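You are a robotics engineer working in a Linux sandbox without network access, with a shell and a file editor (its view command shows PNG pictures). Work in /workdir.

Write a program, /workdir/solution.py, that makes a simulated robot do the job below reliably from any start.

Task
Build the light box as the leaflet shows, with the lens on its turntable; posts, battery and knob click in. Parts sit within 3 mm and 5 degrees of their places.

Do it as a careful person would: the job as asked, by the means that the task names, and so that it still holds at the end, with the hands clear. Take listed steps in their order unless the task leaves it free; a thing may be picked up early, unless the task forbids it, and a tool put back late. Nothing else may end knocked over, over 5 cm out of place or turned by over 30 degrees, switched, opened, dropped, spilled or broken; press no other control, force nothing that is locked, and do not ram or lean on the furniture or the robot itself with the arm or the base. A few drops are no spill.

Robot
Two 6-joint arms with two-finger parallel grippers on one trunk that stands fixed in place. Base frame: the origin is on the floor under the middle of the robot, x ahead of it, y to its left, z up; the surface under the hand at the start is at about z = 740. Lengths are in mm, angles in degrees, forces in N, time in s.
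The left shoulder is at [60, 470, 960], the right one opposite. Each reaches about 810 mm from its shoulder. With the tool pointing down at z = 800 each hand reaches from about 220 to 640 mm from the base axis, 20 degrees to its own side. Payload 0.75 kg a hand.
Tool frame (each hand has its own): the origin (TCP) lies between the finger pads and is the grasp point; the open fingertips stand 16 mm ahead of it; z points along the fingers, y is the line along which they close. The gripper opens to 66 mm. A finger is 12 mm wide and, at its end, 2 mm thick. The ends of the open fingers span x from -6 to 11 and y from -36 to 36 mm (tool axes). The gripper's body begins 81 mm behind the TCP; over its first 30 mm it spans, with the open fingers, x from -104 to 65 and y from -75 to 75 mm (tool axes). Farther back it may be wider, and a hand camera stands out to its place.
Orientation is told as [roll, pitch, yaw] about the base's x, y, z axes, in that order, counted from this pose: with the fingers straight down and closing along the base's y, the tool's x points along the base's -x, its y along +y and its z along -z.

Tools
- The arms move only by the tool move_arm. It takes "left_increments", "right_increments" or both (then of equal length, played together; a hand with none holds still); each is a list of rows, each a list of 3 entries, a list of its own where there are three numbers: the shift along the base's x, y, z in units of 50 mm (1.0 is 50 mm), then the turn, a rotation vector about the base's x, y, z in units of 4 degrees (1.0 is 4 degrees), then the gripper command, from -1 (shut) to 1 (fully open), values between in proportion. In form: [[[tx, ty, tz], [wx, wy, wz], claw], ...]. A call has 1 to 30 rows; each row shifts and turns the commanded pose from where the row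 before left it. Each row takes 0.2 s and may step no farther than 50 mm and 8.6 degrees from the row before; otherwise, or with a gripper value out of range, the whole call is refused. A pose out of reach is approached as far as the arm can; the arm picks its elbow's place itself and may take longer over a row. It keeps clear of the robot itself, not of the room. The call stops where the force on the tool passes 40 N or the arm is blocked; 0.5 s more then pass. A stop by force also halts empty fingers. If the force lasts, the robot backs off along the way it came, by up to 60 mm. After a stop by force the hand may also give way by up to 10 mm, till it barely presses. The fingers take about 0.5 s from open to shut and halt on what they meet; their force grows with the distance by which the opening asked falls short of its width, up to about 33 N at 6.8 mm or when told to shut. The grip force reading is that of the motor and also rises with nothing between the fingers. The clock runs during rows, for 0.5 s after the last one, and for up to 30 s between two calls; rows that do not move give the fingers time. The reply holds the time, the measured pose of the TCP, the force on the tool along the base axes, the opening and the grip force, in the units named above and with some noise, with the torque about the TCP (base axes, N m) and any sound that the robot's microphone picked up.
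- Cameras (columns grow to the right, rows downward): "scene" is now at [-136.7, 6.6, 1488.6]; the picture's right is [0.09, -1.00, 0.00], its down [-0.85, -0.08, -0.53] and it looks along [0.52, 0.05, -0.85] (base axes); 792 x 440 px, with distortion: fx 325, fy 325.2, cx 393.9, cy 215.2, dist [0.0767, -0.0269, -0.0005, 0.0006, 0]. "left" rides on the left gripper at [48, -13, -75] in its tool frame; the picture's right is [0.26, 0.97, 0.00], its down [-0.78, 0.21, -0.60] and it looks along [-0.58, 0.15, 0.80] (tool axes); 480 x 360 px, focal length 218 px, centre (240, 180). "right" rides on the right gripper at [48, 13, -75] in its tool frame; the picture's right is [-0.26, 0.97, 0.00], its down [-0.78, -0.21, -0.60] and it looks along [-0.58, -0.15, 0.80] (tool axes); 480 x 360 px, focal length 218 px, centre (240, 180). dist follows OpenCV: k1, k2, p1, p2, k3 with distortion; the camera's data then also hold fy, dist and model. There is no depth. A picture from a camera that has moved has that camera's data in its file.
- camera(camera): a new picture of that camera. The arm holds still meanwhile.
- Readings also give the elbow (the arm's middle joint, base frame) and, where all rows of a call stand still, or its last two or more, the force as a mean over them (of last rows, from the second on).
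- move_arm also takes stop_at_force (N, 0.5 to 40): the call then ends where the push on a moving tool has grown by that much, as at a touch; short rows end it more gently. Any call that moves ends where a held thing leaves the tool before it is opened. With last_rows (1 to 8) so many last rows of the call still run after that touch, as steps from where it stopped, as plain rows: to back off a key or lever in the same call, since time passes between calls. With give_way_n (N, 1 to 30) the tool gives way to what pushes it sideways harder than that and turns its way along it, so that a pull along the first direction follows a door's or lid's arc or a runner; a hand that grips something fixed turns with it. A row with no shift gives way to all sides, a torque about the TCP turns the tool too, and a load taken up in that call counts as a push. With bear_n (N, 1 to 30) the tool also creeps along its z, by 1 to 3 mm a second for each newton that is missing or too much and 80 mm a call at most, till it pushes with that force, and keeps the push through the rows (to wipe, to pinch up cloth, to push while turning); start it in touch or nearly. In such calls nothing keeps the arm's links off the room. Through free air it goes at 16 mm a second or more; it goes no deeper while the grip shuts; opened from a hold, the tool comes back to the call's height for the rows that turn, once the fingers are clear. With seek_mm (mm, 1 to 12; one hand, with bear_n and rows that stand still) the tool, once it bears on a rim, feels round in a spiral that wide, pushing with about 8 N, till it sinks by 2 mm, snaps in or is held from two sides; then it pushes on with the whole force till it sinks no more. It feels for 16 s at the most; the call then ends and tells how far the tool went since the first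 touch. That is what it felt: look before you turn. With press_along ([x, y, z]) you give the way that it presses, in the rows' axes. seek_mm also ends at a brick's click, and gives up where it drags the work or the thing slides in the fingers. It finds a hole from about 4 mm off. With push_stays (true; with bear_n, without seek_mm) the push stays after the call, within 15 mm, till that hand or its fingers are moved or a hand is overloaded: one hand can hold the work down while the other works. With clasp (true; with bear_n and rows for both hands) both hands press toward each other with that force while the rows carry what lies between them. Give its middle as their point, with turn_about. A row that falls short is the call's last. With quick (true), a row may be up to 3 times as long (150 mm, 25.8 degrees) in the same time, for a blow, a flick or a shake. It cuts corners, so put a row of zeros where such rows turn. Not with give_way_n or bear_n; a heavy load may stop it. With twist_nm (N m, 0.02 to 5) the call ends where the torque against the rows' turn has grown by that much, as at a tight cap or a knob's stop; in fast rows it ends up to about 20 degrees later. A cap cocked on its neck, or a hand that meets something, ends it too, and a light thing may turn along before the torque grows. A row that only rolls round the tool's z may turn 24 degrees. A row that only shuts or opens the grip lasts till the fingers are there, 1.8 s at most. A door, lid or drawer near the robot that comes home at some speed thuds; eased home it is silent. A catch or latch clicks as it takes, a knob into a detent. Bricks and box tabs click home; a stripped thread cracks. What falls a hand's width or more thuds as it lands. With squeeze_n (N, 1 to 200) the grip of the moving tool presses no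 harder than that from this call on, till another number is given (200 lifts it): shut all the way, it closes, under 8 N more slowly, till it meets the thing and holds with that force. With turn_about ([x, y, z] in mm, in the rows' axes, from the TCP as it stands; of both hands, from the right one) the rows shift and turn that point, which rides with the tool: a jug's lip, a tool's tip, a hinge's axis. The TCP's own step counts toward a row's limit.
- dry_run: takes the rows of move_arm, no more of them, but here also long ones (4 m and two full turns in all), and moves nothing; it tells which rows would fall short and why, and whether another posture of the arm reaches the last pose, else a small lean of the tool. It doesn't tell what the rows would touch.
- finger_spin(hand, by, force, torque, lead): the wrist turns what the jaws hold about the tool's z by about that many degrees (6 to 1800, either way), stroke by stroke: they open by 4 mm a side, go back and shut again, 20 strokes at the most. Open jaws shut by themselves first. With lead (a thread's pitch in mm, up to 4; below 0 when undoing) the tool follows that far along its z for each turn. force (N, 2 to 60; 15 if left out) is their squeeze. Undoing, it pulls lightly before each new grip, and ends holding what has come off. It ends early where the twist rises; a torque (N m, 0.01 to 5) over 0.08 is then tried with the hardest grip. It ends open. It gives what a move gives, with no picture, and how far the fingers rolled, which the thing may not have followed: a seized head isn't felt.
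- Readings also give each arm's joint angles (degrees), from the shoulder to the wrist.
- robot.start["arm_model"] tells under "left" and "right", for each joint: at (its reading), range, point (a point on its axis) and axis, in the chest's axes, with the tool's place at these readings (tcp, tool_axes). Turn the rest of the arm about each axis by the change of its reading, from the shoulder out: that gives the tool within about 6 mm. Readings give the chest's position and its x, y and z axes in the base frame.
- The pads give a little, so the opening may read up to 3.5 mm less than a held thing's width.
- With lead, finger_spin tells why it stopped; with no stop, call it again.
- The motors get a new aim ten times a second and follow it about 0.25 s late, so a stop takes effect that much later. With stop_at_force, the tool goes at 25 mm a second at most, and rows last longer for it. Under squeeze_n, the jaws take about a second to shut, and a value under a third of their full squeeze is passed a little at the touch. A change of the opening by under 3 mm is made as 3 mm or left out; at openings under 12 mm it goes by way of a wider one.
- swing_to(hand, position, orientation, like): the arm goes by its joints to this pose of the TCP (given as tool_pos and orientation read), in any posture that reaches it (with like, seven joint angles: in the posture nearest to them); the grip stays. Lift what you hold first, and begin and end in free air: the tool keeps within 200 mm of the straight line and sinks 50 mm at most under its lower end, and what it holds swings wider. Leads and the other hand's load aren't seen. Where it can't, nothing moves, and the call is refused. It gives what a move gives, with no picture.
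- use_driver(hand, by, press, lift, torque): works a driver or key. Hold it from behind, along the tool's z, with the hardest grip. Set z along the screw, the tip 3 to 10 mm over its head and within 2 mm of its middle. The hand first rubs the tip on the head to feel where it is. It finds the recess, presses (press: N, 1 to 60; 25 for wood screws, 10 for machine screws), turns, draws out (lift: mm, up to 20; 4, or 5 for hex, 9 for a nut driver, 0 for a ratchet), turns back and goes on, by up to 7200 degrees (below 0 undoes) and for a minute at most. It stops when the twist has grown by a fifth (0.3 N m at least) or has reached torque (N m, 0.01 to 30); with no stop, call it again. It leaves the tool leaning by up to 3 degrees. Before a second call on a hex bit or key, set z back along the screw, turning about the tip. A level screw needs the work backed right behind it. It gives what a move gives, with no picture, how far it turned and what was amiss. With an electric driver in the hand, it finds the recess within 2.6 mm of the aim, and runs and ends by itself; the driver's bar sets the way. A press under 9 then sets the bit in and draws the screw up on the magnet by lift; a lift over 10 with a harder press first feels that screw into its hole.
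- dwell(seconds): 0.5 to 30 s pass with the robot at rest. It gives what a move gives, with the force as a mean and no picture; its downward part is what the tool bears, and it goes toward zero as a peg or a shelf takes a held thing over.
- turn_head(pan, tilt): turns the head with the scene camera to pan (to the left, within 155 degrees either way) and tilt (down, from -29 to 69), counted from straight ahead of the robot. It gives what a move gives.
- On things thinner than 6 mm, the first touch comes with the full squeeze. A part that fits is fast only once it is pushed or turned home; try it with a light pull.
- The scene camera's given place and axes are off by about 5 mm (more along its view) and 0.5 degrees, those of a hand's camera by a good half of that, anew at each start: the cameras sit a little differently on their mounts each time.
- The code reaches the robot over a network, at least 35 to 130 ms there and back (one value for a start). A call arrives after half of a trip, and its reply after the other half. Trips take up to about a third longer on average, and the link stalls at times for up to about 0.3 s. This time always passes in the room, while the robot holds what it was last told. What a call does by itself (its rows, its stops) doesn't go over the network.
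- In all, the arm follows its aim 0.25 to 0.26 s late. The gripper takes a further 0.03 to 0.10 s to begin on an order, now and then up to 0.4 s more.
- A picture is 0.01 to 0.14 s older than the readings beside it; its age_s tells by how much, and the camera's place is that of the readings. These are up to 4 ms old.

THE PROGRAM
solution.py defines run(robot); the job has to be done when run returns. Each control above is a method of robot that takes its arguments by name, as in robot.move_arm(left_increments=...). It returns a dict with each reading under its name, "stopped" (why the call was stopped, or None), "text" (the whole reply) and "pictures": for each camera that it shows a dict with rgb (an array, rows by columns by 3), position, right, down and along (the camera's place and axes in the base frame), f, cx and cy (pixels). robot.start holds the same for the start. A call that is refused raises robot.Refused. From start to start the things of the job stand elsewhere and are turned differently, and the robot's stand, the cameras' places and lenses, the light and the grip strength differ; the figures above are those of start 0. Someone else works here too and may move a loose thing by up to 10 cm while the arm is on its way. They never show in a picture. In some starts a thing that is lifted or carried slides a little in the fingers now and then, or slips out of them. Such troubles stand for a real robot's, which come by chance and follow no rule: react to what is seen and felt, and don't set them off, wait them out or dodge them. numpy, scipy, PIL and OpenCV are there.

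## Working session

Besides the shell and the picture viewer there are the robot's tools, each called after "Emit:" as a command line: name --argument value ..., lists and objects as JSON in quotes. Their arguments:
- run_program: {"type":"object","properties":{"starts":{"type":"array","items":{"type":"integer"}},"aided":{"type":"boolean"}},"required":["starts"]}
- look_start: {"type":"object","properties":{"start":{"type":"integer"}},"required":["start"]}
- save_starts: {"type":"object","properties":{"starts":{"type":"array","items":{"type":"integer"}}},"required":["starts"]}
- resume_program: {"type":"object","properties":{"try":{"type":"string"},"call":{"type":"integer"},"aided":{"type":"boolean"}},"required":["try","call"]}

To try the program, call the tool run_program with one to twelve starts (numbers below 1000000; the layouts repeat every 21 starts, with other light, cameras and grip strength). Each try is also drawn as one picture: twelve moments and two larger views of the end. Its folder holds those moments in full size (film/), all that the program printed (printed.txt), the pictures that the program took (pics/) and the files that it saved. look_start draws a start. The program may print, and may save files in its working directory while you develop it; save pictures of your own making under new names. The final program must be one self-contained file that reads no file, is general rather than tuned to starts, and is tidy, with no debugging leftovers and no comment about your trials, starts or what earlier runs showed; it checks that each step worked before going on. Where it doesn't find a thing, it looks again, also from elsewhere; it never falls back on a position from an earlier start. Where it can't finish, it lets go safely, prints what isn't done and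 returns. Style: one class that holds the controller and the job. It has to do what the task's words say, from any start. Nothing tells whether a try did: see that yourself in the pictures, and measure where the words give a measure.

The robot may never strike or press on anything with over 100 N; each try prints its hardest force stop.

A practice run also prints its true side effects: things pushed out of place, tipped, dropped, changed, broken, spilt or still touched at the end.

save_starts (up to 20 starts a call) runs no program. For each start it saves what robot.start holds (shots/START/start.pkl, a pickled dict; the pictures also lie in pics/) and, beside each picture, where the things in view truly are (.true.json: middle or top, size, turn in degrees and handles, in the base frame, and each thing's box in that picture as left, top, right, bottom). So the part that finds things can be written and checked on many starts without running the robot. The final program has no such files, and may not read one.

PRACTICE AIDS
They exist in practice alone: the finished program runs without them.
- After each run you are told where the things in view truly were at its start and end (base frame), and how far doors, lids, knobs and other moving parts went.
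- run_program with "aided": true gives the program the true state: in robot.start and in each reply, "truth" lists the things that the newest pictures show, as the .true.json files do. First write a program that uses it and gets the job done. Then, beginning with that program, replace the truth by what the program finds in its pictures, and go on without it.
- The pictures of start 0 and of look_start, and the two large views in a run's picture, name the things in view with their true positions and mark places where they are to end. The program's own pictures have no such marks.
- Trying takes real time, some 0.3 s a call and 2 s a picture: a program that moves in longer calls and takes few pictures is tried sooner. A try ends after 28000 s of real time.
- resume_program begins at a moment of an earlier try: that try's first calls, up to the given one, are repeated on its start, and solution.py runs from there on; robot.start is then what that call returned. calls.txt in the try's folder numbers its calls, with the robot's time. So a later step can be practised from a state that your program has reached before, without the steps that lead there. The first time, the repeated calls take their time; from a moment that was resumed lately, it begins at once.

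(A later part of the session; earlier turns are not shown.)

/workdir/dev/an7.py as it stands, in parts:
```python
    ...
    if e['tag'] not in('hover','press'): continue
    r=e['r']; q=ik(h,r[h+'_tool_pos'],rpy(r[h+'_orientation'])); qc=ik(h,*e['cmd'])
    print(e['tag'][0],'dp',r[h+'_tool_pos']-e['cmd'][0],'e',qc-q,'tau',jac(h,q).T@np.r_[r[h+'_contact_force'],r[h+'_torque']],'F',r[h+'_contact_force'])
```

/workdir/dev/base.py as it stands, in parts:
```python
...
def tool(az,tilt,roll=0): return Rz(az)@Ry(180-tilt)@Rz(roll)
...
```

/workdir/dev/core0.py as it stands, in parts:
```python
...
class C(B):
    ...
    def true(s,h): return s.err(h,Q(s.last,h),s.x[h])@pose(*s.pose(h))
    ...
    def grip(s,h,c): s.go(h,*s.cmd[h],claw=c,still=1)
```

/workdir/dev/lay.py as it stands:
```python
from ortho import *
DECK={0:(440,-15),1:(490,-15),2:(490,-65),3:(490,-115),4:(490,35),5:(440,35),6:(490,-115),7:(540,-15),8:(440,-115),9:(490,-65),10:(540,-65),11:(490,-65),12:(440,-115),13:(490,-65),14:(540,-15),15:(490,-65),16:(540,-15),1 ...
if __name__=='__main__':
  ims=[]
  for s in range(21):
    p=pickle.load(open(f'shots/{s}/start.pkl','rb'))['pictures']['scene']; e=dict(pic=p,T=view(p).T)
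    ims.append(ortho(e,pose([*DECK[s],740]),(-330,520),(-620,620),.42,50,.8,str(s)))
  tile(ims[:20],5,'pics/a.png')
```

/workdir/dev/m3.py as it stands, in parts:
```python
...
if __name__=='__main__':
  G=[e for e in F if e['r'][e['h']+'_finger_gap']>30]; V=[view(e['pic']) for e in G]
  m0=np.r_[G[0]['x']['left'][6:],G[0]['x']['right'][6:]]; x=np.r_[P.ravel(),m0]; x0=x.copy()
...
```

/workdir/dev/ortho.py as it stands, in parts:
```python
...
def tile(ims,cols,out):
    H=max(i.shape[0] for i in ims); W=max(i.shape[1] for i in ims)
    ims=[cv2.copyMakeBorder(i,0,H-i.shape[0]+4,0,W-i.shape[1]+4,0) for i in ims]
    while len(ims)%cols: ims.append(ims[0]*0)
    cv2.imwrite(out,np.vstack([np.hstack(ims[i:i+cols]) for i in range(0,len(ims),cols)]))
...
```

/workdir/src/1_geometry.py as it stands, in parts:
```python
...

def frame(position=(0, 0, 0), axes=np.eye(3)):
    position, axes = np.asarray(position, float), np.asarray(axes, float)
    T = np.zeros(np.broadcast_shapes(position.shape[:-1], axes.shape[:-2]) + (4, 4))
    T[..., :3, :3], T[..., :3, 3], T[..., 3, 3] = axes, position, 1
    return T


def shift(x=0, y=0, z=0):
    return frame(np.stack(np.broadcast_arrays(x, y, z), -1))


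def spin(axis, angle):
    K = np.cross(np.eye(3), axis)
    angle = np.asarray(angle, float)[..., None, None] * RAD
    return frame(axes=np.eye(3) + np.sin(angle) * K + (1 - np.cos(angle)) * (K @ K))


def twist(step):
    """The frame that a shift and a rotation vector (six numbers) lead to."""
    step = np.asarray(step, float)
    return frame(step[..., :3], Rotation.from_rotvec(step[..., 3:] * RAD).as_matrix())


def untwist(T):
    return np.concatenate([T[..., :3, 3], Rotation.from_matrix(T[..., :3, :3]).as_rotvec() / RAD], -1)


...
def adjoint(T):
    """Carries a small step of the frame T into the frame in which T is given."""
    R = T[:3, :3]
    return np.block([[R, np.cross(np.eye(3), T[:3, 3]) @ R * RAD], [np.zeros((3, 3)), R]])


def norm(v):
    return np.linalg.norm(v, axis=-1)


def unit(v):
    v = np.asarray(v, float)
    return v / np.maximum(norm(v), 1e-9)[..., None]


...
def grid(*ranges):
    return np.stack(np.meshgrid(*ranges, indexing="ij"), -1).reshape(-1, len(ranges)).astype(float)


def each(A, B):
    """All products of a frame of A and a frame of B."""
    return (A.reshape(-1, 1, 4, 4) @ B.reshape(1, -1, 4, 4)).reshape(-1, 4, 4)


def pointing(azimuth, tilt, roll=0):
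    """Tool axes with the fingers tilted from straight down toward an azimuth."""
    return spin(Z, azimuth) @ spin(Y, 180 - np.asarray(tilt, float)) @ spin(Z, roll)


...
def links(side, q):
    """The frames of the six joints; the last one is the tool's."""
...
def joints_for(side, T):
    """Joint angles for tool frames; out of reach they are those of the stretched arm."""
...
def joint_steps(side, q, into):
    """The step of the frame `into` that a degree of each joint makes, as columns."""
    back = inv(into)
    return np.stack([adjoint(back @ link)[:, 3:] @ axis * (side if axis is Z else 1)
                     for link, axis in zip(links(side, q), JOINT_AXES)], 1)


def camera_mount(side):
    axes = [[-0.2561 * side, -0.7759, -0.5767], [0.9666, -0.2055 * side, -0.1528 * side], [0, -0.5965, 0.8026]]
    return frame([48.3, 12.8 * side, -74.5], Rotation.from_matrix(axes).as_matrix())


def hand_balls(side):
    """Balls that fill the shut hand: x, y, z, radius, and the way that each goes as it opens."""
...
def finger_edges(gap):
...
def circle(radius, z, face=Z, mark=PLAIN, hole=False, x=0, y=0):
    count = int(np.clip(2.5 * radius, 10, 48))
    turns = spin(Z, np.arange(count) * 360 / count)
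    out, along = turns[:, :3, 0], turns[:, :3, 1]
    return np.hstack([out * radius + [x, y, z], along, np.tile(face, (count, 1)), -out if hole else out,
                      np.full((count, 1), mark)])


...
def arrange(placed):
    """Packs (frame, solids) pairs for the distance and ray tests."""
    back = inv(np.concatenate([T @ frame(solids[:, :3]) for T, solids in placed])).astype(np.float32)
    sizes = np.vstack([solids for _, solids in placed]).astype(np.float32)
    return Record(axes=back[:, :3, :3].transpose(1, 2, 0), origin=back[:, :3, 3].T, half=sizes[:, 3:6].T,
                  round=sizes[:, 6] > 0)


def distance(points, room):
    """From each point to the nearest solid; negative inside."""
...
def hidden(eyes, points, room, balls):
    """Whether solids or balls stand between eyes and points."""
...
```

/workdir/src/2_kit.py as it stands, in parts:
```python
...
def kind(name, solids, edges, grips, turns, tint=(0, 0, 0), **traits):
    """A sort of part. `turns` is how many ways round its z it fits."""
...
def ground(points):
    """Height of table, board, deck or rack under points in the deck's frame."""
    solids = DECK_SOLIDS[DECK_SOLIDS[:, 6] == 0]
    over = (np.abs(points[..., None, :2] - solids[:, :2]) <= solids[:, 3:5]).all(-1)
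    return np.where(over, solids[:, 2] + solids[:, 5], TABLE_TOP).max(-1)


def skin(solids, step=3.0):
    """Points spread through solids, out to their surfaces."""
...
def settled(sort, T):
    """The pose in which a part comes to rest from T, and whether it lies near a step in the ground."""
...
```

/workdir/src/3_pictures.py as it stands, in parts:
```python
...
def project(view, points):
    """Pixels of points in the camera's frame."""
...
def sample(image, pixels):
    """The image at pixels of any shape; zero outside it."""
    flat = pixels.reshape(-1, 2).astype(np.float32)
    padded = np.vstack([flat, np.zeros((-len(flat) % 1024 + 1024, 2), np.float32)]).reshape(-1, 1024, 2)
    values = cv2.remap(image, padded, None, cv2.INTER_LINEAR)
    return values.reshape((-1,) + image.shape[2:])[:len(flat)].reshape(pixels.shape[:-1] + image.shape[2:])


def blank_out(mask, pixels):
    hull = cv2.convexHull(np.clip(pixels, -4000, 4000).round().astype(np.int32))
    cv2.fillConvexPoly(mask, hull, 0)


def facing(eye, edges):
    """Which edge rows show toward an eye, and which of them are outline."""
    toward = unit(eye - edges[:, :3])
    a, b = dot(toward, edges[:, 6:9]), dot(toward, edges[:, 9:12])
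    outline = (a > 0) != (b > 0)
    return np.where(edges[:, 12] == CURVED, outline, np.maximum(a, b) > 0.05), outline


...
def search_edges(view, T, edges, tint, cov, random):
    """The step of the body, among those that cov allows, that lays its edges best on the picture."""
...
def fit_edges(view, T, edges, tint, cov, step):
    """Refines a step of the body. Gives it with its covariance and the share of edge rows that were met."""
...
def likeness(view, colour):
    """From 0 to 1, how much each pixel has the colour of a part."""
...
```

```bash
cd /workdir; cat > src/4_belief.py <<'E'
# ---------------------------------------------------------------- the job

DRIFT = [0.7, 0.7, 0.7, 0.15, 0.15, 0.15]  # what an arm's error changes by from posture to posture
SLIDE = [2, 0.1, 2, 0.2, 2, 0.2]  # how a part may shift between the pads
FIXED = [0.01] * 6


def strain(q):
    """Cost of postures; infinite beyond the joints' limits."""
    over = np.stack([(42 - q[..., 2]) / 10, (30 - q[..., 4]) / 8, (q[..., 4] - 105) / 8,
                     (np.abs(q[..., 3]) - 120) / 25, (np.abs(q[..., 5]) - 135) / 20], -1)
    allowed = ((q > LOWEST_JOINTS) & (q < HIGHEST_JOINTS)).all(-1)
    return np.where(allowed, (np.maximum(over, 0)**2).sum(-1), np.inf)


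def cheapest(costs, surcharge, chunk=48, patience=30):
    """Index and total of the least cost, working out the dear surcharge only where it can matter."""
    order = np.argsort(costs)[:np.isfinite(costs).sum()]
    best, least = None, np.inf
    for at in range(0, min(len(order), chunk * patience), chunk):
        some = order[at:at + chunk]
        if costs[some[0]] + 0.3 >= least:
            break
        totals = costs[some] + surcharge(some)
        if totals.min() < least:
            best, least = some[totals.argmin()], totals.min()
    return best, least


def apart(a, a_radii, b, b_radii):
    """The least gap between two sets of balls."""
    squares = dot(a, a)[..., :, None] + dot(b, b)[..., None, :] - 2 * a @ np.swapaxes(b, -1, -2)
    return (np.sqrt(np.maximum(squares, 0)) - a_radii[:, None] - b_radii).min((-1, -2))


def opening(width):
    return np.minimum(width + 20, WIDEST)


class LightBoxBuilder:
    """Sees, plans and moves. A step that goes wrong raises RuntimeError and is tried again."""

    def __init__(self, robot):
        self.robot = robot
        self.random = np.random.default_rng(0)
        self.nodes, self.cov = [], np.zeros((0, 0))
        self.arms = [self.new_arm("left", -1), self.new_arm("right", 1)]
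        self.head = self.new_node("scene", None, frame(), [5, 5, 8, 0.6, 0.6, 0.6])
        self.deck = self.new_node("deck", None, frame(), FIXED, edges=DECK_EDGES, solids=DECK_SOLIDS)
        self.table = None
        self.parts = []
        self.take_readings(robot.start)
        for arm in self.arms:
            arm.order = arm.read.copy()

    # ------------------------------------------------------------ what is where

    def new_node(self, name, parent, T, spread, **more):
        """A frame that hangs on another one and takes six numbers of the filter's state."""
        at = len(self.cov)
        node = Record(name=name, parent=parent, T=T, at=slice(at, at + 6), arm=None, tint=np.zeros(3))
        vars(node).update(more)
        self.cov = np.pad(self.cov, (0, 6))
        self.nodes.append(node)
        self.doubt(node, spread)
        return node

    def new_arm(self, name, side):
        arm = Record(name=name, side=side, offset=np.zeros(6), claw=1.0, load=None, width=0.0, hand=hand_balls(side))
        arm.hand[:, 3] += np.where(arm.hand[:, 4] == 0, 4, 1.2 - arm.hand[:, 2] / 40)
        arm.joints = self.new_node("joints", None, frame(), [1, 1, 1, 2.5, 2.5, 4], arm=arm)
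        arm.flange = self.new_node("flange", arm.joints, frame(), [1.5, 1.5, 1.5, 0.3, 0.3, 0.3])
        arm.tool = self.new_node("fingers", arm.flange, frame(), DRIFT, edges=finger_edges(WIDEST))
        arm.camera = self.new_node(name, arm.tool, camera_mount(side), [2.5, 2.5, 2.5, 0.3, 0.3, 0.3])
        return arm

    def new_part(self, sort, T, spread):
        part = self.new_node(sort.name, self.deck, T, spread, kind=sort, edges=sort.edges, solids=sort.solids,
                             tint=sort.tint, place=None)
        self.parts.append(part)
        return part

    def other(self, arm):
        return self.arms[arm is self.arms[0]]

    def posture(self, arm):
        return arm.read + arm.offset

    def world(self, node):
        if node.arm:
            return links(node.arm.side, self.posture(node.arm))[-1]
        return node.T if node.parent is None else self.world(node.parent) @ node.T

    def doubt(self, node, spread, about=frame(), anew=False):
        """Widens, or sets anew, the uncertainty of a node, by spreads along the axes of `about`."""
        if anew:
            self.cov[node.at], self.cov[:, node.at] = 0, 0
        carry = adjoint(about)
        self.cov[node.at, node.at] += carry @ np.diag(np.square(spread)) @ carry.T

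    def hang(self, part, parent, spread, about):
        """Makes a part ride with another frame; `about` is given in the base frame."""
        T = self.world(part)
        part.parent, part.T = parent, inv(self.world(parent)) @ T
        self.doubt(part, spread, inv(T) @ about, anew=True)

    def influence(self, node, into):
        """How the filter's state moves a node, as a step of the frame `into`."""
        A = np.zeros((6, len(self.cov)))
        while node is not None:
            if node.arm:
                A[:, node.at] = joint_steps(node.arm.side, self.posture(node.arm), into)
            else:
                A[:, node.at] = adjoint(inv(into) @ self.world(node))
            node = node.parent
        return A

    def correct(self, change):
        for node in self.nodes:
            if node.arm:
                node.arm.offset = node.arm.offset + change[node.at]
            else:
                node.T = node.T @ twist(change[node.at])

    def take_readings(self, reply):
        for arm in self.arms:
            axes = Rotation.from_euler("xyz", reply[arm.name + "_orientation"], degrees=True).as_matrix()
            arm.read = joints_for(arm.side, frame(reply[arm.name + "_tool_pos"], axes) @ pointing(0, 0))
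            arm.gap = reply[arm.name + "_finger_gap"]
            arm.force = np.array(reply[arm.name + "_contact_force"])

    # ------------------------------------------------------------ seeing

    def take_picture(self, arm=None):
        """A view through a hand's camera, or through the head's."""
        camera = arm.camera if arm else self.head
        picture = self.robot.camera(camera=camera.name)["pictures"][camera.name]
        axes = np.array([picture["right"], picture["down"], picture["along"]]).T
        T = frame(picture["position"], Rotation.from_matrix(axes).as_matrix())
        view = Record(camera=camera, arm=arm, image=cv2.GaussianBlur(picture["rgb"].astype(np.float32), (0, 0), 0.6),
                      focal=np.array([picture["f"], picture.get("fy", picture["f"])]), dist=picture.get("dist"),
                      centre=np.array([picture["cx"], picture["cy"]]) - 0.5)
        view.free = np.pad(np.ones(np.subtract(view.image.shape[:2], 12), np.float32), 6)
        if arm:
            arm.read = joints_for(arm.side, T @ inv(camera_mount(arm.side)))
        elif self.table is None:
            self.head.T = T
        return view

    def look(self, arm=None, *bodies):
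        """Takes a picture and fits the deck and some bodies to it. Gives the view with each body's share of edges met."""
        view = self.take_picture(arm)
        if arm:
            self.mask_fingers(view)
        self.doubt(self.deck, [0.15, 0.15, 0.001, 0.001, 0.001, 0.03])
        view.met = [self.fit(view, body) for body in (self.deck,) + bodies][1:]
        return view

    def mask_fingers(self, view):
        fingers = np.ones_like(view.free)
        for way in (-1, 1):
            corners = (np.vstack([FINGER, FINGER_ROOT]) + [0, view.arm.gap / 2, 0]) * [1, way, 1]
            blank_out(fingers, project(view, put(inv(view.camera.T), corners)))
        view.free *= cv2.erode(fingers, np.ones((7, 7)))

    def blockers(self, but=None):
        """Balls of the arms that may stand in a line of sight."""
        sets = [self.balls(arm, self.posture(arm), arm.gap) for arm in self.arms if arm is not but]
        return np.vstack([np.c_[centres, radii] for centres, radii in sets])

    def edges_in_view(self, view, body, T):
        edges = body.edges[facing(inv(T)[:3, 3], body.edges)[0]]
        points = put(T, edges[:, :3])
        edges = edges[(points[:, 2] > 15) & (sample(view.free, project(view, points)) > 0.99)]
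        if body in self.parts or body is self.deck:
            eye = self.world(view.camera)
            edges = edges[~hidden(eye[:3, 3], put(eye @ T, edges[:, :3]), self.room(), self.blockers(view.arm))]
        return edges

    def fit(self, view, body, least=0.45):
        """Corrects the state by a body's edges in a view, if enough of them are met."""
        def seen():
            return inv(self.world(view.camera)) @ self.world(body)

        T, there = seen(), self.world(body)
        A = self.influence(body, there) - self.influence(view.camera, there)
        cov = A @ self.cov @ A.T + 1e-6 * np.eye(6)
        edges = self.edges_in_view(view, body, T)
        if len(edges) < 12:
            return 0.0
        step = search_edges(view, T, edges, body.tint, cov, self.random)
        edges = self.edges_in_view(view, body, T @ twist(step))
        if len(edges) < 12:
            return 0.0
        step, after, met = fit_edges(view, T, edges, body.tint, cov, step)
        self.fitted(view, body, T, step, edges, cov, after, met)
        if met < least or step @ np.linalg.solve(cov, step) > 45:
            return 0.0
        gain = np.linalg.solve(cov, A @ self.cov).T
        for _ in range(3):
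            self.correct(gain @ untwist(inv(seen()) @ T @ twist(step)))
        self.cov -= gain @ (cov - after) @ gain.T
        self.cov = (self.cov + self.cov.T) / 2
        return met

    def fitted(self, *details):
        pass

    def unexplained(self, view, but):
        """The pixels on which neither the robot nor a known raised thing lies."""
        mask, back = view.free.copy(), inv(self.world(view.camera))
        placed = [(self.world(part), part.solids) for part in self.parts if part is not but]
        for T, solids in placed + [(self.world(self.deck), DECK_SOLIDS[2:] * [1, 1, 0, 1, 1, 0, 1] + [0, 0, -8, 0, 0, 12, 0])]:
            for solid in solids:
                points = put(back @ T, skin([solid + [0, 0, 0, 2, 2, 1, 0]], max(solid[3:6]) / 2))
                if points[:, 2].min() > 10:
                    blank_out(mask, project(view, points))
        balls = self.blockers(view.arm)
        points = put(back, balls[:, :3])
        for pixel, depth, radius in zip(project(view, points), points[:, 2], balls[:, 3]):
            if depth > radius and norm(pixel) < 3000:
                cv2.circle(mask, pixel.round().astype(int), int(view.focal[0] * (radius + 8) / depth) + 1, 0, -1)
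        return mask

    def detect(self, view, sort, spots, but=None):
        """The resting pose, at one of some spots of the deck's frame, that best covers a patch of a part's colour."""
        to_camera = inv(self.world(view.camera)) @ self.world(self.deck)
        spots = np.c_[spots, ground(spots)]
        view.span = int(np.clip(50 * view.focal[0] / np.median(norm(put(to_camera, spots))), 5, 150))
        mask = self.unexplained(view, but)
        layers = np.dstack([likeness(view, sort.colour) * mask, mask])
        best, most = None, 0.0
        for rest in sort.rests:
            body = put(rest, skin(sort.solids[:1] - [0, 0, 0, 1.5, 1.5, 1.5, 0], 5))
            middle = body.mean(0)
            floor = put(rest, skin(sort.solids))[:, 2].min()
            rest, body = shift(-middle[0], -middle[1], -floor) @ rest, body - [middle[0], middle[1], floor]
            inside = body[self.random.permutation(len(body))[:48]]
            half, round_ = np.abs(body[:, :2]).max(0) + 9, sort.solids[0, 6] > 0 and abs(rest[2, 2]) > 0.9
            around = circle(half[0], 0) if round_ else rim(-half[0], half[0], -half[1], half[1], 0, step=half.sum() / 10)
            around = around[:, :3] + [0, 0, body[:, 2].mean()]
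            lit = sample(layers, project(view, put(to_camera, spots + [0, 0, body[:, 2].mean()])))[:, 0]
            near = spots[np.argsort(-lit)[:min(2500, (lit > 0.15).sum())]]
            for yaw in [0] if round_ else np.arange(0, 180, 300 / half.max()):
                poses = frame(near) @ spin(Z, yaw)
                within, without = (sample(layers, project(view, put(to_camera @ poses, points))).mean(1)
                                   for points in (inside, around))
                merit = within[:, 0] / np.maximum(within[:, 1], 0.7) - without[:, 0] / np.maximum(without[:, 1], 0.3)
                if len(near) and merit.max() > most:
                    best, most = poses[merit.argmax()] @ rest, merit.max()
        return best, most

E
cat > src/5_planning.py <<'E'
    # ------------------------------------------------------------ planning

    def room(self, *left_out):
        placed = [(self.world(body), body.solids) for body in self.parts + [self.deck] if body not in left_out]
        leaflet = [] if self.table is None else [(self.table @ LEAFLET[0], LEAFLET[1])]
        return arrange(placed + leaflet + [(frame(), SURROUNDINGS)])

    def solve(self, arm, T):
        return joints_for(arm.side, T @ inv(arm.flange.T @ arm.tool.T))

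    def tool_at(self, arm, q):
        return links(arm.side, q)[-1] @ arm.flange.T @ arm.tool.T

    def hand_at(self, arm, T, gap):
        return put(T, arm.hand[:, :3] + (np.asarray(gap)[..., None] / 2 * arm.hand[:, 4])[..., None] * Y)

    def balls(self, arm, q, gap):
        """Centres and radii of the balls that fill hand and arm."""
        _, shoulder, elbow, _, wrist, flange = links(arm.side, q)
        shoulder, elbow, wrist = (T[..., None, :3, 3] for T in (shoulder, elbow, wrist))
        fore = wrist + (elbow - wrist) * np.linspace(0.15, 1, 6)[:, None]
        upper = elbow + (shoulder - elbow) * np.array([[0.2], [0.4]])
        hand = self.hand_at(arm, flange @ arm.flange.T @ arm.tool.T, gap)
        return np.concatenate([hand, fore, upper], -2), np.r_[arm.hand[:, 3], [42] * 5, [52] * 3]

    def clearance(self, arm, q, gap, room, load=None, others=None):
        """The least gap between an arm, with a load, and the room or other balls."""
        centres, radii = self.balls(arm, q, gap)
        if load is not None:
            carried = put(self.tool_at(arm, q) @ load.T, load.kind.balls[:, :3])
            centres, radii = np.concatenate([centres, carried], -2), np.r_[radii, load.kind.balls[:, 3]]
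        gaps = (distance(centres, room) - radii).min(-1)
        return gaps if others is None else np.minimum(gaps, apart(centres, radii, others[:, :3], others[:, 3]) - 10)

    def route(self, arm, goal, margin):
        """Joint postures that lead to a goal clear of everything, or None."""
        room, others = self.room(arm.load), self.blockers(arm)
        ends = np.array([self.posture(arm), goal])
        spare = self.clearance(arm, ends, arm.gap, room, arm.load, others) - 1.5

        def free(q):
            needed = np.minimum(margin, (spare + 0.12 * norm((q[:, None] - ends) * LEVERS)).min(1))
            return self.clearance(arm, q, arm.gap, room, arm.load, others) >= needed

        def linked(a, b):
            between = np.linspace(a, b, 3 + int(norm((b - a) * LEVERS) / 15))
            return free(between[2::4]).all() and free(between).all()

        if spare[1] < -4:
            return None
        if linked(*ends):
            return ends
        share = np.clip(self.random.uniform(-0.2, 1.2, (500, 1)), 0, 1)
        scatter = self.random.normal(size=(500, 6)) * [12, 14, 14, 16, 16, 12] + [0, -14, 0, 0, 0, 0]
        vias = ends[0] + share * (ends[1] - ends[0]) + scatter * self.random.uniform(0.05, 1.2, (500, 1))**1.5
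        vias = vias[np.isfinite(strain(vias))]
        vias = vias[free(vias)]
        lengths = norm((vias[:, None] - ends) * LEVERS)
        firsts, lasts = [], []
        for via in vias[np.argsort(lengths.sum(1))[:140]]:
            first, last = linked(ends[0], via), linked(via, ends[1])
            if first and last:
                return np.array([ends[0], via, ends[1]])
            pairs = [(via, b) for b in lasts[-4:] if first] + [(a, via) for a in firsts[-4:] if last]
            for a, b in pairs:
                if linked(a, b):
                    return np.array([ends[0], a, b, ends[1]])
            firsts += [via] * bool(first)
            lasts += [via] * bool(last)
        return None

    def reach_cost(self, arm, tools, rise):
        """Strain of gripping or letting go at tool frames, with the way in along the fingers and the way up."""
        q = self.solve(arm, np.stack([tools, tools @ shift(z=-STAND_OFF), shift(z=rise) @ tools]))
        return np.where(np.abs(q - q[0]).max((0, -1)) < 50, strain(q).max(0), np.inf)

    def crowding(self, arm, tools, widths, rise, room):
        """Cost of how near the same moves come to other things."""
        stops = [(tools @ shift(z=-back), opening(widths)) for back in (0, 12, 28, STAND_OFF)]
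        stops += [(shift(z=up) @ tools, widths) for up in (rise / 2, rise)]
        gaps, alive = np.full(len(tools), 30.0), np.arange(len(tools))
        for T, gap in stops:
            gaps[alive] = np.minimum(gaps[alive], self.clearance(arm, self.solve(arm, T[alive]), gap[alive], room))
            alive = np.flatnonzero(gaps > 0)
        return np.where(gaps > 0, 5 / (np.abs(gaps) + 1.5), np.inf)

    def access(self, arm, sort, T, grips, widths, rise, room):
        """For each grip on a part at T, the least cost among the part's like turns and the tool frame for it."""
        tools = each(T @ sort.turns, grips).reshape(len(sort.turns), len(grips), 4, 4)
        costs = self.reach_cost(arm, tools, rise)
        costs += norm((self.solve(arm, tools) - [40, 10, 70, 0, 70, 0]) * [0, 0, 0, 1, 0, 1]) / 150
        open_ = np.isfinite(costs)
        costs[open_] += self.crowding(arm, tools[open_], np.broadcast_to(widths, costs.shape)[open_], rise, room)
        return costs.min(0), tools[costs.argmin(0), np.arange(len(grips))]

    def final_grips(self, part, place):
        """For each arm, the cost of building the part in with each grip."""
        sort, room = part.kind, self.room(part)
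        goal = self.world(self.deck) @ place
        return [sort.costs + self.access(arm, sort, goal, sort.grips, sort.widths, sort.entry + 14, room)[0]
                for arm in self.arms]

    def plan_set_down(self, arm, part, grip, width, finals):
        """Where to put a part down so that a hand can take it with a final grip."""
        sort, room, deck = part.kind, self.room(part), self.world(self.deck)
        spots = np.vstack([grid([-72, -36, 0, 36, 72], [-72, -36, 0, 36, 72]), grid([-115, -70], [-200, -260, -320])])
        lying = each(spin(Z, np.arange(0, 360, 15)), np.array([
            shift(z=-put(rest, skin(sort.solids))[:, 2].min()) @ shift(*-put(rest, [sort.middle])[0, :2]) @ rest
            for rest in sort.rests]))
        poses = deck @ each(frame(np.c_[spots, ground(spots)]), lying)
        above = distance(put(shift(z=40) @ poses, sort.balls[:, :3]), room)
        beside = distance(put(shift(z=14) @ poses, sort.balls[:, :3]), room)
        costs = self.reach_cost(arm, poses @ grip, 30)
        open_ = np.flatnonzero(np.isfinite(costs) & ((np.minimum(above, beside) - sort.balls[:, 3]).min(1) > 9))
        costs = costs[open_] + self.crowding(arm, poses[open_] @ grip, np.full(len(open_), width), 30, room)
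        keep = np.argsort(costs + self.random.uniform(0, 1, len(costs)))[:min(150, np.isfinite(costs).sum())]
        poses, costs, plans = poses[open_][keep], costs[keep], []
        for taker, final in zip(self.arms, finals):
            good = np.argsort(final)[:min(24, np.isfinite(final).sum())]
            grips = each(sort.turns[::1 + len(sort.turns) // 13], sort.grips[good])
            if len(grips) and len(poses):
                which = np.resize(good, len(grips))
                tools = each(poses, grips)
                totals = (costs[:, None] + final[which]).ravel() + self.reach_cost(taker, tools, sort.rise)
                widths = np.resize(sort.widths[which], len(tools))
                best, cost = cheapest(totals, lambda k: self.crowding(taker, tools[k], widths[k], sort.rise, room))
                if best is not None:
                    plans.append(Record(cost=cost, pose=poses[best // len(grips)], taker=None))
        return min(plans, key=lambda plan: plan.cost, default=None)

    def plan_hand_over(self, arm, part, grip, width, finals):
        """How to hold a part out so that the other hand can take it with a final grip."""
        sort, taker, room = part.kind, self.other(arm), self.room(part)
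        final = finals[taker is self.arms[1]]
        good = np.argsort(final)[:min(60, np.isfinite(final).sum())]
        grips = each(sort.turns[::1 + len(sort.turns) // 13], sort.grips[good])
        which, radii = np.resize(good, len(grips)), arm.hand[:, 3]
        gaps = np.full(len(grips), 30.0)
        for leaving, coming in ((0, 0), (25, 0), (0, 25)):
            giving = self.hand_at(arm, grip @ shift(z=-leaving), opening(width))
            taking = self.hand_at(taker, grips @ shift(z=-coming), opening(sort.widths[which]))
            gaps = np.minimum(gaps, apart(taking, radii, giving, radii))
        grips, which, gaps = grips[gaps > 4], which[gaps > 4], gaps[gaps > 4]
        if not len(grips):
            return None
        turns = pointing(*grid(np.arange(-120, 121, 20), np.arange(0, 106, 15), [-90, -45, 0, 45, 90, 180]).T)
        poses = turns @ inv(frame(axes=grip[:3, :3])) @ frame(-sort.middle)
        poses = each(frame(grid([330, 410], [-140, -70, 0, 70, 140], [1030, 1080])), poses)
        costs = self.reach_cost(arm, poses @ grip, 0) + 1.5 * (1 - poses[:, 2, 2]) + (poses[:, 2, 3] - 900) / 150
        keep = np.argsort(costs + self.random.uniform(0, 1.5, len(costs)))[:min(400, np.isfinite(costs).sum())]
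        poses, tools = poses[keep], each(poses[keep], grips)
        totals = (costs[keep, None] + final[which] + 15 / gaps).ravel() + self.reach_cost(taker, tools, 0)
        load = Record(T=inv(grip), kind=sort)

        def crowded(k):
            giving, taking = self.solve(arm, poses[k // len(grips)] @ grip), self.solve(taker, tools[k] @ shift(z=-20))
            gap = np.minimum(self.clearance(arm, giving, WIDEST, room, load), self.clearance(taker, taking, WIDEST, room))
            (a, a_radii), (b, b_radii) = self.balls(arm, giving, width), self.balls(taker, taking, width)
            return np.where((gap > 25) & (apart(a[:, -12:], a_radii[-12:], b, b_radii) > 20)
                            & (apart(a, a_radii, b[:, -12:], b_radii[-12:]) > 20), 0, np.inf)

        best, cost = cheapest(totals, crowded)
        if best is None:
            return None
        return Record(cost=cost, pose=poses[best // len(grips)], taker=taker, grip=grips[best % len(grips)],
                      width=sort.widths[which[best % len(grips)]])

    def plan_change(self, arm, part, grip, width, finals):
        """The best way from a grip to a final one."""
        plan = self.plan_set_down(arm, part, grip, width, finals) if part.kind.set_down else None
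        return plan or self.plan_hand_over(arm, part, grip, width, finals)

    def plan_pick(self, part, finals, direct_only=False):
        """The arm and grip with which to take up a resting part."""
        sort, room, T = part.kind, self.room(part), self.world(part)
        costs, tools = (np.concatenate(column) for column in zip(*[
            self.access(arm, sort, T, sort.grips, sort.widths, sort.rise, room) for arm in self.arms]))

        def pick(k, cost):
            return Record(cost=cost, part=part, arm=self.arms[k // len(sort.grips)], grip=inv(T) @ tools[k],
                          width=sort.widths[k % len(sort.grips)])

        direct = costs + np.concatenate(finals)
        plans = [pick(direct.argmin(), direct.min())] if np.isfinite(direct.min()) else []
        if direct.min() > 9 and not direct_only:
            costs = costs + np.tile(sort.costs, 2)
            for k in np.argsort(costs + self.random.uniform(0, 2, len(costs)))[:min(30, np.isfinite(costs).sum())]:
                plan = pick(k, costs[k] + 3)
                change = self.plan_change(plan.arm, part, plan.grip, plan.width, finals)
                if change:
                    plan.cost += change.cost
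                    plans.append(plan)
                if len(plans) > 3:
                    break
        return min(plans, key=lambda plan: plan.cost, default=None)

    def viewpoint(self, arm, points, others=None, unlike=(), nearest=130, margin=20):
        """A posture from which an arm's camera sees points well, if possible from another side than before."""
        middle = points.mean(0)
        ray = camera_mount(arm.side)[:3, :3] @ unit([0, -0.2, 1])
        aimed = frame(axes=Rotation.align_vectors([Z], [ray])[0].as_matrix())
        choices = grid(np.array([1, 1.3, 1.7, 2.3, 3.1]) * nearest, np.arange(-150, 151, 15), [15, 30, 45, 60, 72],
                       [-90, -60, -30, 0, 30, 60, 90, 180])
        looks = pointing(*choices[:, 1:].T)
        tools = frame(middle) @ looks @ shift(z=-choices[:, 0]) @ aimed @ frame(-arm.camera.T[:3, 3])
        q = self.solve(arm, tools)
        costs = 0.3 * strain(q) + 3 * np.log(choices[:, 0]) + ((choices[:, 2] - 45) / 35)**2
        costs += norm((q - self.posture(arm)) * LEVERS) / 900
        for direction in unlike:
            costs += 3 * np.maximum(looks[:, :3, 2] @ direction, 0)**8
        room, others = self.room(), self.blockers(arm) if others is None else others
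        view = Record(arm=Record(gap=WIDEST), camera=arm.camera, dist=None, focal=218, centre=(240, 180),
                      free=np.pad(np.ones((330, 450), np.float32), 15))
        self.mask_fingers(view)

        def unseen(k):
            eyes = tools[k] @ arm.camera.T
            shown = sample(view.free, project(view, put(inv(eyes), points))) > 0.99
            shown &= ~hidden(eyes[:, None, :3, 3], points, room, others)
            clear = self.clearance(arm, q[k], WIDEST, room, None, others) > margin
            return np.where(clear & shown.any(1), -4 * np.log(shown.mean(1) + 0.01), np.inf)

        best, cost = cheapest(costs, unseen, 64, 14)
        return None if best is None else Record(q=q[best], cost=cost, along=unit(middle - put(tools[best], [arm.camera.T[:3, 3]])[0]))

E
cat > dev/mock.py <<'E'
import sys,time,pickle,json,numpy as np
sys.path.insert(0,'/workdir/dev')
from lay import DECK
def truths(s):
    th={}
    for c in ['scene','left','right']:
        try: d=json.load(open(f'/workdir/shots/{s}/pics/000_{c}.true.json'))
        except Exception: continue
        for t in d['things']: th[(t['name'],tuple(t['centre']))]=t
    return list(th.values())
def load(n=5):
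    g={}; import glob
    exec(compile(''.join(open(f).read() for f in sorted(glob.glob('/workdir/src/*.py'))[:n]),'all','exec'),g); return g
def populate(g,s,pull=(0,0)):
    globals().update(g)
    b=LightBoxBuilder(Record(start=pickle.load(open(f'/workdir/shots/{s}/start.pkl','rb'))))
    b.table=shift(*DECK[s%21],768); b.deck.T=shift(*pull)@b.table
    for sort,T in RACKED: b.new_part(sort,T,FIXED)
    K={'turntable':TURNTABLE,'red ringed lens':LENS,'dimmer knob':KNOB,'lamp battery':BATTERY,'top rail':RAIL,'light bar':BAR}
    for t in truths(s):
        k=K.get(t['name'])
        if not k: continue
        T=shift(t['centre'][0]-DECK[s%21][0],t['centre'][1]-DECK[s%21][1],0)@spin(Z,t['yaw']+(90 if k is RAIL else -90 if k is BATTERY else 0))@k.rests[0]@frame(-k.middle)
        b.new_part(k,settled(k,T)[0],FIXED)
    if not any(p.kind is KNOB for p in b.parts): b.new_part(KNOB,shift(150,-170,-20),FIXED)
    return b
E
cat > dev/plan1.py <<'E'
from mock import *
globals().update(load(5))
pull=eval(sys.argv[2]) if len(sys.argv)>2 else (0,0)
for s in eval(sys.argv[1]):
    b=populate(globals(),s,pull); out=f'{s} {DECK[s]}'; t=time.time()
    for sort,place in STEPS:
        free=[p for p in b.parts if p.kind is sort and p.place is None]
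        finals=b.final_grips(free[0],place); fm=min(f.min() for f in finals)
        P=[x for x in (b.plan_pick(p,finals,True) for p in free) if x]
        if not P or min(x.cost for x in P)>9: P=[x for x in (b.plan_pick(p,finals) for p in free[:2]) if x]
        if P:
            x=min(P,key=lambda x:x.cost); part=x.part
            d=b.access(x.arm,sort,b.world(b.deck)@place,x.grip[None],x.width,sort.entry+14,b.room(part))[0][0]
            out+=f' {sort.name[:4]}:{x.arm.name[0]}{"" if np.isfinite(d) else "*"}{x.cost:.0f}'
        else: part=free[0]; out+=f' {sort.name[:4].upper()}:{"NOPICK" if np.isfinite(fm) else "NOPLACE"}'
        part.T=part.place=place
    print(out,'%.0fs'%(time.time()-t),flush=True)
E
export OMP_NUM_THREADS=1; (python3 dev/plan1.py "range(0,21,2)" > /tmp/a.txt 2>&1 &) ; timeout 550 python3 dev/plan1.py "range(1,21,2)"; sleep 15; cat /tmp/a.txt
```

```text
Traceback (most recent call last):
  File "/workdir/dev/plan1.py", line 8, in <module>
    finals=b.final_grips(free[0],place); fm=min(f.min() for f in finals)
  File "all", line 908, in final_grips
  File "all", line 814, in room
ValueError: The truth value of an array with more than one element is ambiguous. Use a.any() or a.all()Traceback (most recent call last):
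  File "/workdir/dev/plan1.py", line 8, in <module>
    finals=b.final_grips(free[0],place); fm=min(f.min() for f in finals)
  File "all", line 908, in final_grips
  File "all", line 814, in room
ValueError: The truth value of an array with more than one element is ambiguous. Use a.any() or a.all()
```

```bash
cd /workdir && ls -la . src dev && wc -l src/*.py
```

```text
.:
total 80
drwxr-xr-x  8 agent agent  4096 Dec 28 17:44 .
drwxr-xr-x 22 root  root   4096 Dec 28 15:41 ..
drwxr-xr-x  2 agent agent  4096 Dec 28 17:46 dev
drwxr-xr-x  2 agent agent  4096 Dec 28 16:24 pics
drwxr-xr-x 10 agent agent  4096 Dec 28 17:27 runs
-rw-r--r--  1 agent agent   703 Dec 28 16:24 sheet.py
drwxr-xr-x 27 agent agent  4096 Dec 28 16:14 shots
-rw-r--r--  1 agent agent  4400 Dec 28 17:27 solution.py
drwxr-xr-x  2 agent agent  4096 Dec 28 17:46 src
drwxr-xr-x  3 agent agent  4096 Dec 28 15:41 start0
-rw-r--r--  1 agent agent   880 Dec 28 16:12 tab.py
-rw-r--r--  1 agent agent 28531 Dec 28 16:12 truths.txt

dev:
total 357264
drwxr-xr-x 2 agent agent      4096 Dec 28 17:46 .
drwxr-xr-x 8 agent agent      4096 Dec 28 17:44 ..
-rw-r--r-- 1 agent agent      1065 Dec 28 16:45 an1.py
-rw-r--r-- 1 agent agent      1528 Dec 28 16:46 an2.py
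-rw-r--r-- 1 agent agent       735 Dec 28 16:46 an3.py
-rw-r--r-- 1 agent agent      1587 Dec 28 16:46 an4.py
-rw-r--r-- 1 agent agent      1200 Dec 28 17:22 an5.py
-rw-r--r-- 1 agent agent      1158 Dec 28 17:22 an6.py
-rw-r--r-- 1 agent agent       501 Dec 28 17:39 an7.py
-rw-r--r-- 1 agent agent      3005 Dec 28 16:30 base.py
-rw-r--r-- 1 agent agent 365726527 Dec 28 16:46 cal.pkl
-rw-r--r-- 1 agent agent      3493 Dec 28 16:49 core0.py
-rw-r--r-- 1 agent agent       827 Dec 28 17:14 dump.py
-rw-r--r-- 1 agent agent       941 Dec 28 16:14 e1.py
-rw-r--r-- 1 agent agent      1425 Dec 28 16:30 e2.py
-rw-r--r-- 1 agent agent      3857 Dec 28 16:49 e3.py
-rw-r--r-- 1 agent agent      1395 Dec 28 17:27 e4.py
-rw-r--r-- 1 agent agent      5633 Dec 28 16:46 eng.py
-rw-r--r-- 1 agent agent       568 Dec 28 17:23 lay.py
-rw-r--r-- 1 agent agent       637 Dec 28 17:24 m1.py
-rw-r--r-- 1 agent agent       360 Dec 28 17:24 m2.py
-rw-r--r-- 1 agent agent      3942 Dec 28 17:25 m3.py
-rw-r--r-- 1 agent agent       504 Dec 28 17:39 m4.py
-rw-r--r-- 1 agent agent      1314 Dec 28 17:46 mock.py
-rw-r--r-- 1 agent agent      1749 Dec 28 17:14 ortho.py
-rw-r--r-- 1 agent agent      1016 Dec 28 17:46 plan1.py

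src:
total 76
drwxr-xr-x 2 agent agent  4096 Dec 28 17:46 .
drwxr-xr-x 8 agent agent  4096 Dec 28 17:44 ..
-rw-r--r-- 1 agent agent 12401 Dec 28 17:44 1_geometry.py
-rw-r--r-- 1 agent agent  8583 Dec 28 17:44 2_kit.py
-rw-r--r-- 1 agent agent  6623 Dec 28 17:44 3_pictures.py
-rw-r--r-- 1 agent agent 12537 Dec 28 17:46 4_belief.py
-rw-r--r-- 1 agent agent 13706 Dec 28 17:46 5_planning.py
  286 src/1_geometry.py
  142 src/2_kit.py
  130 src/3_pictures.py
  252 src/4_belief.py
  225 src/5_planning.py
 1035 total
```

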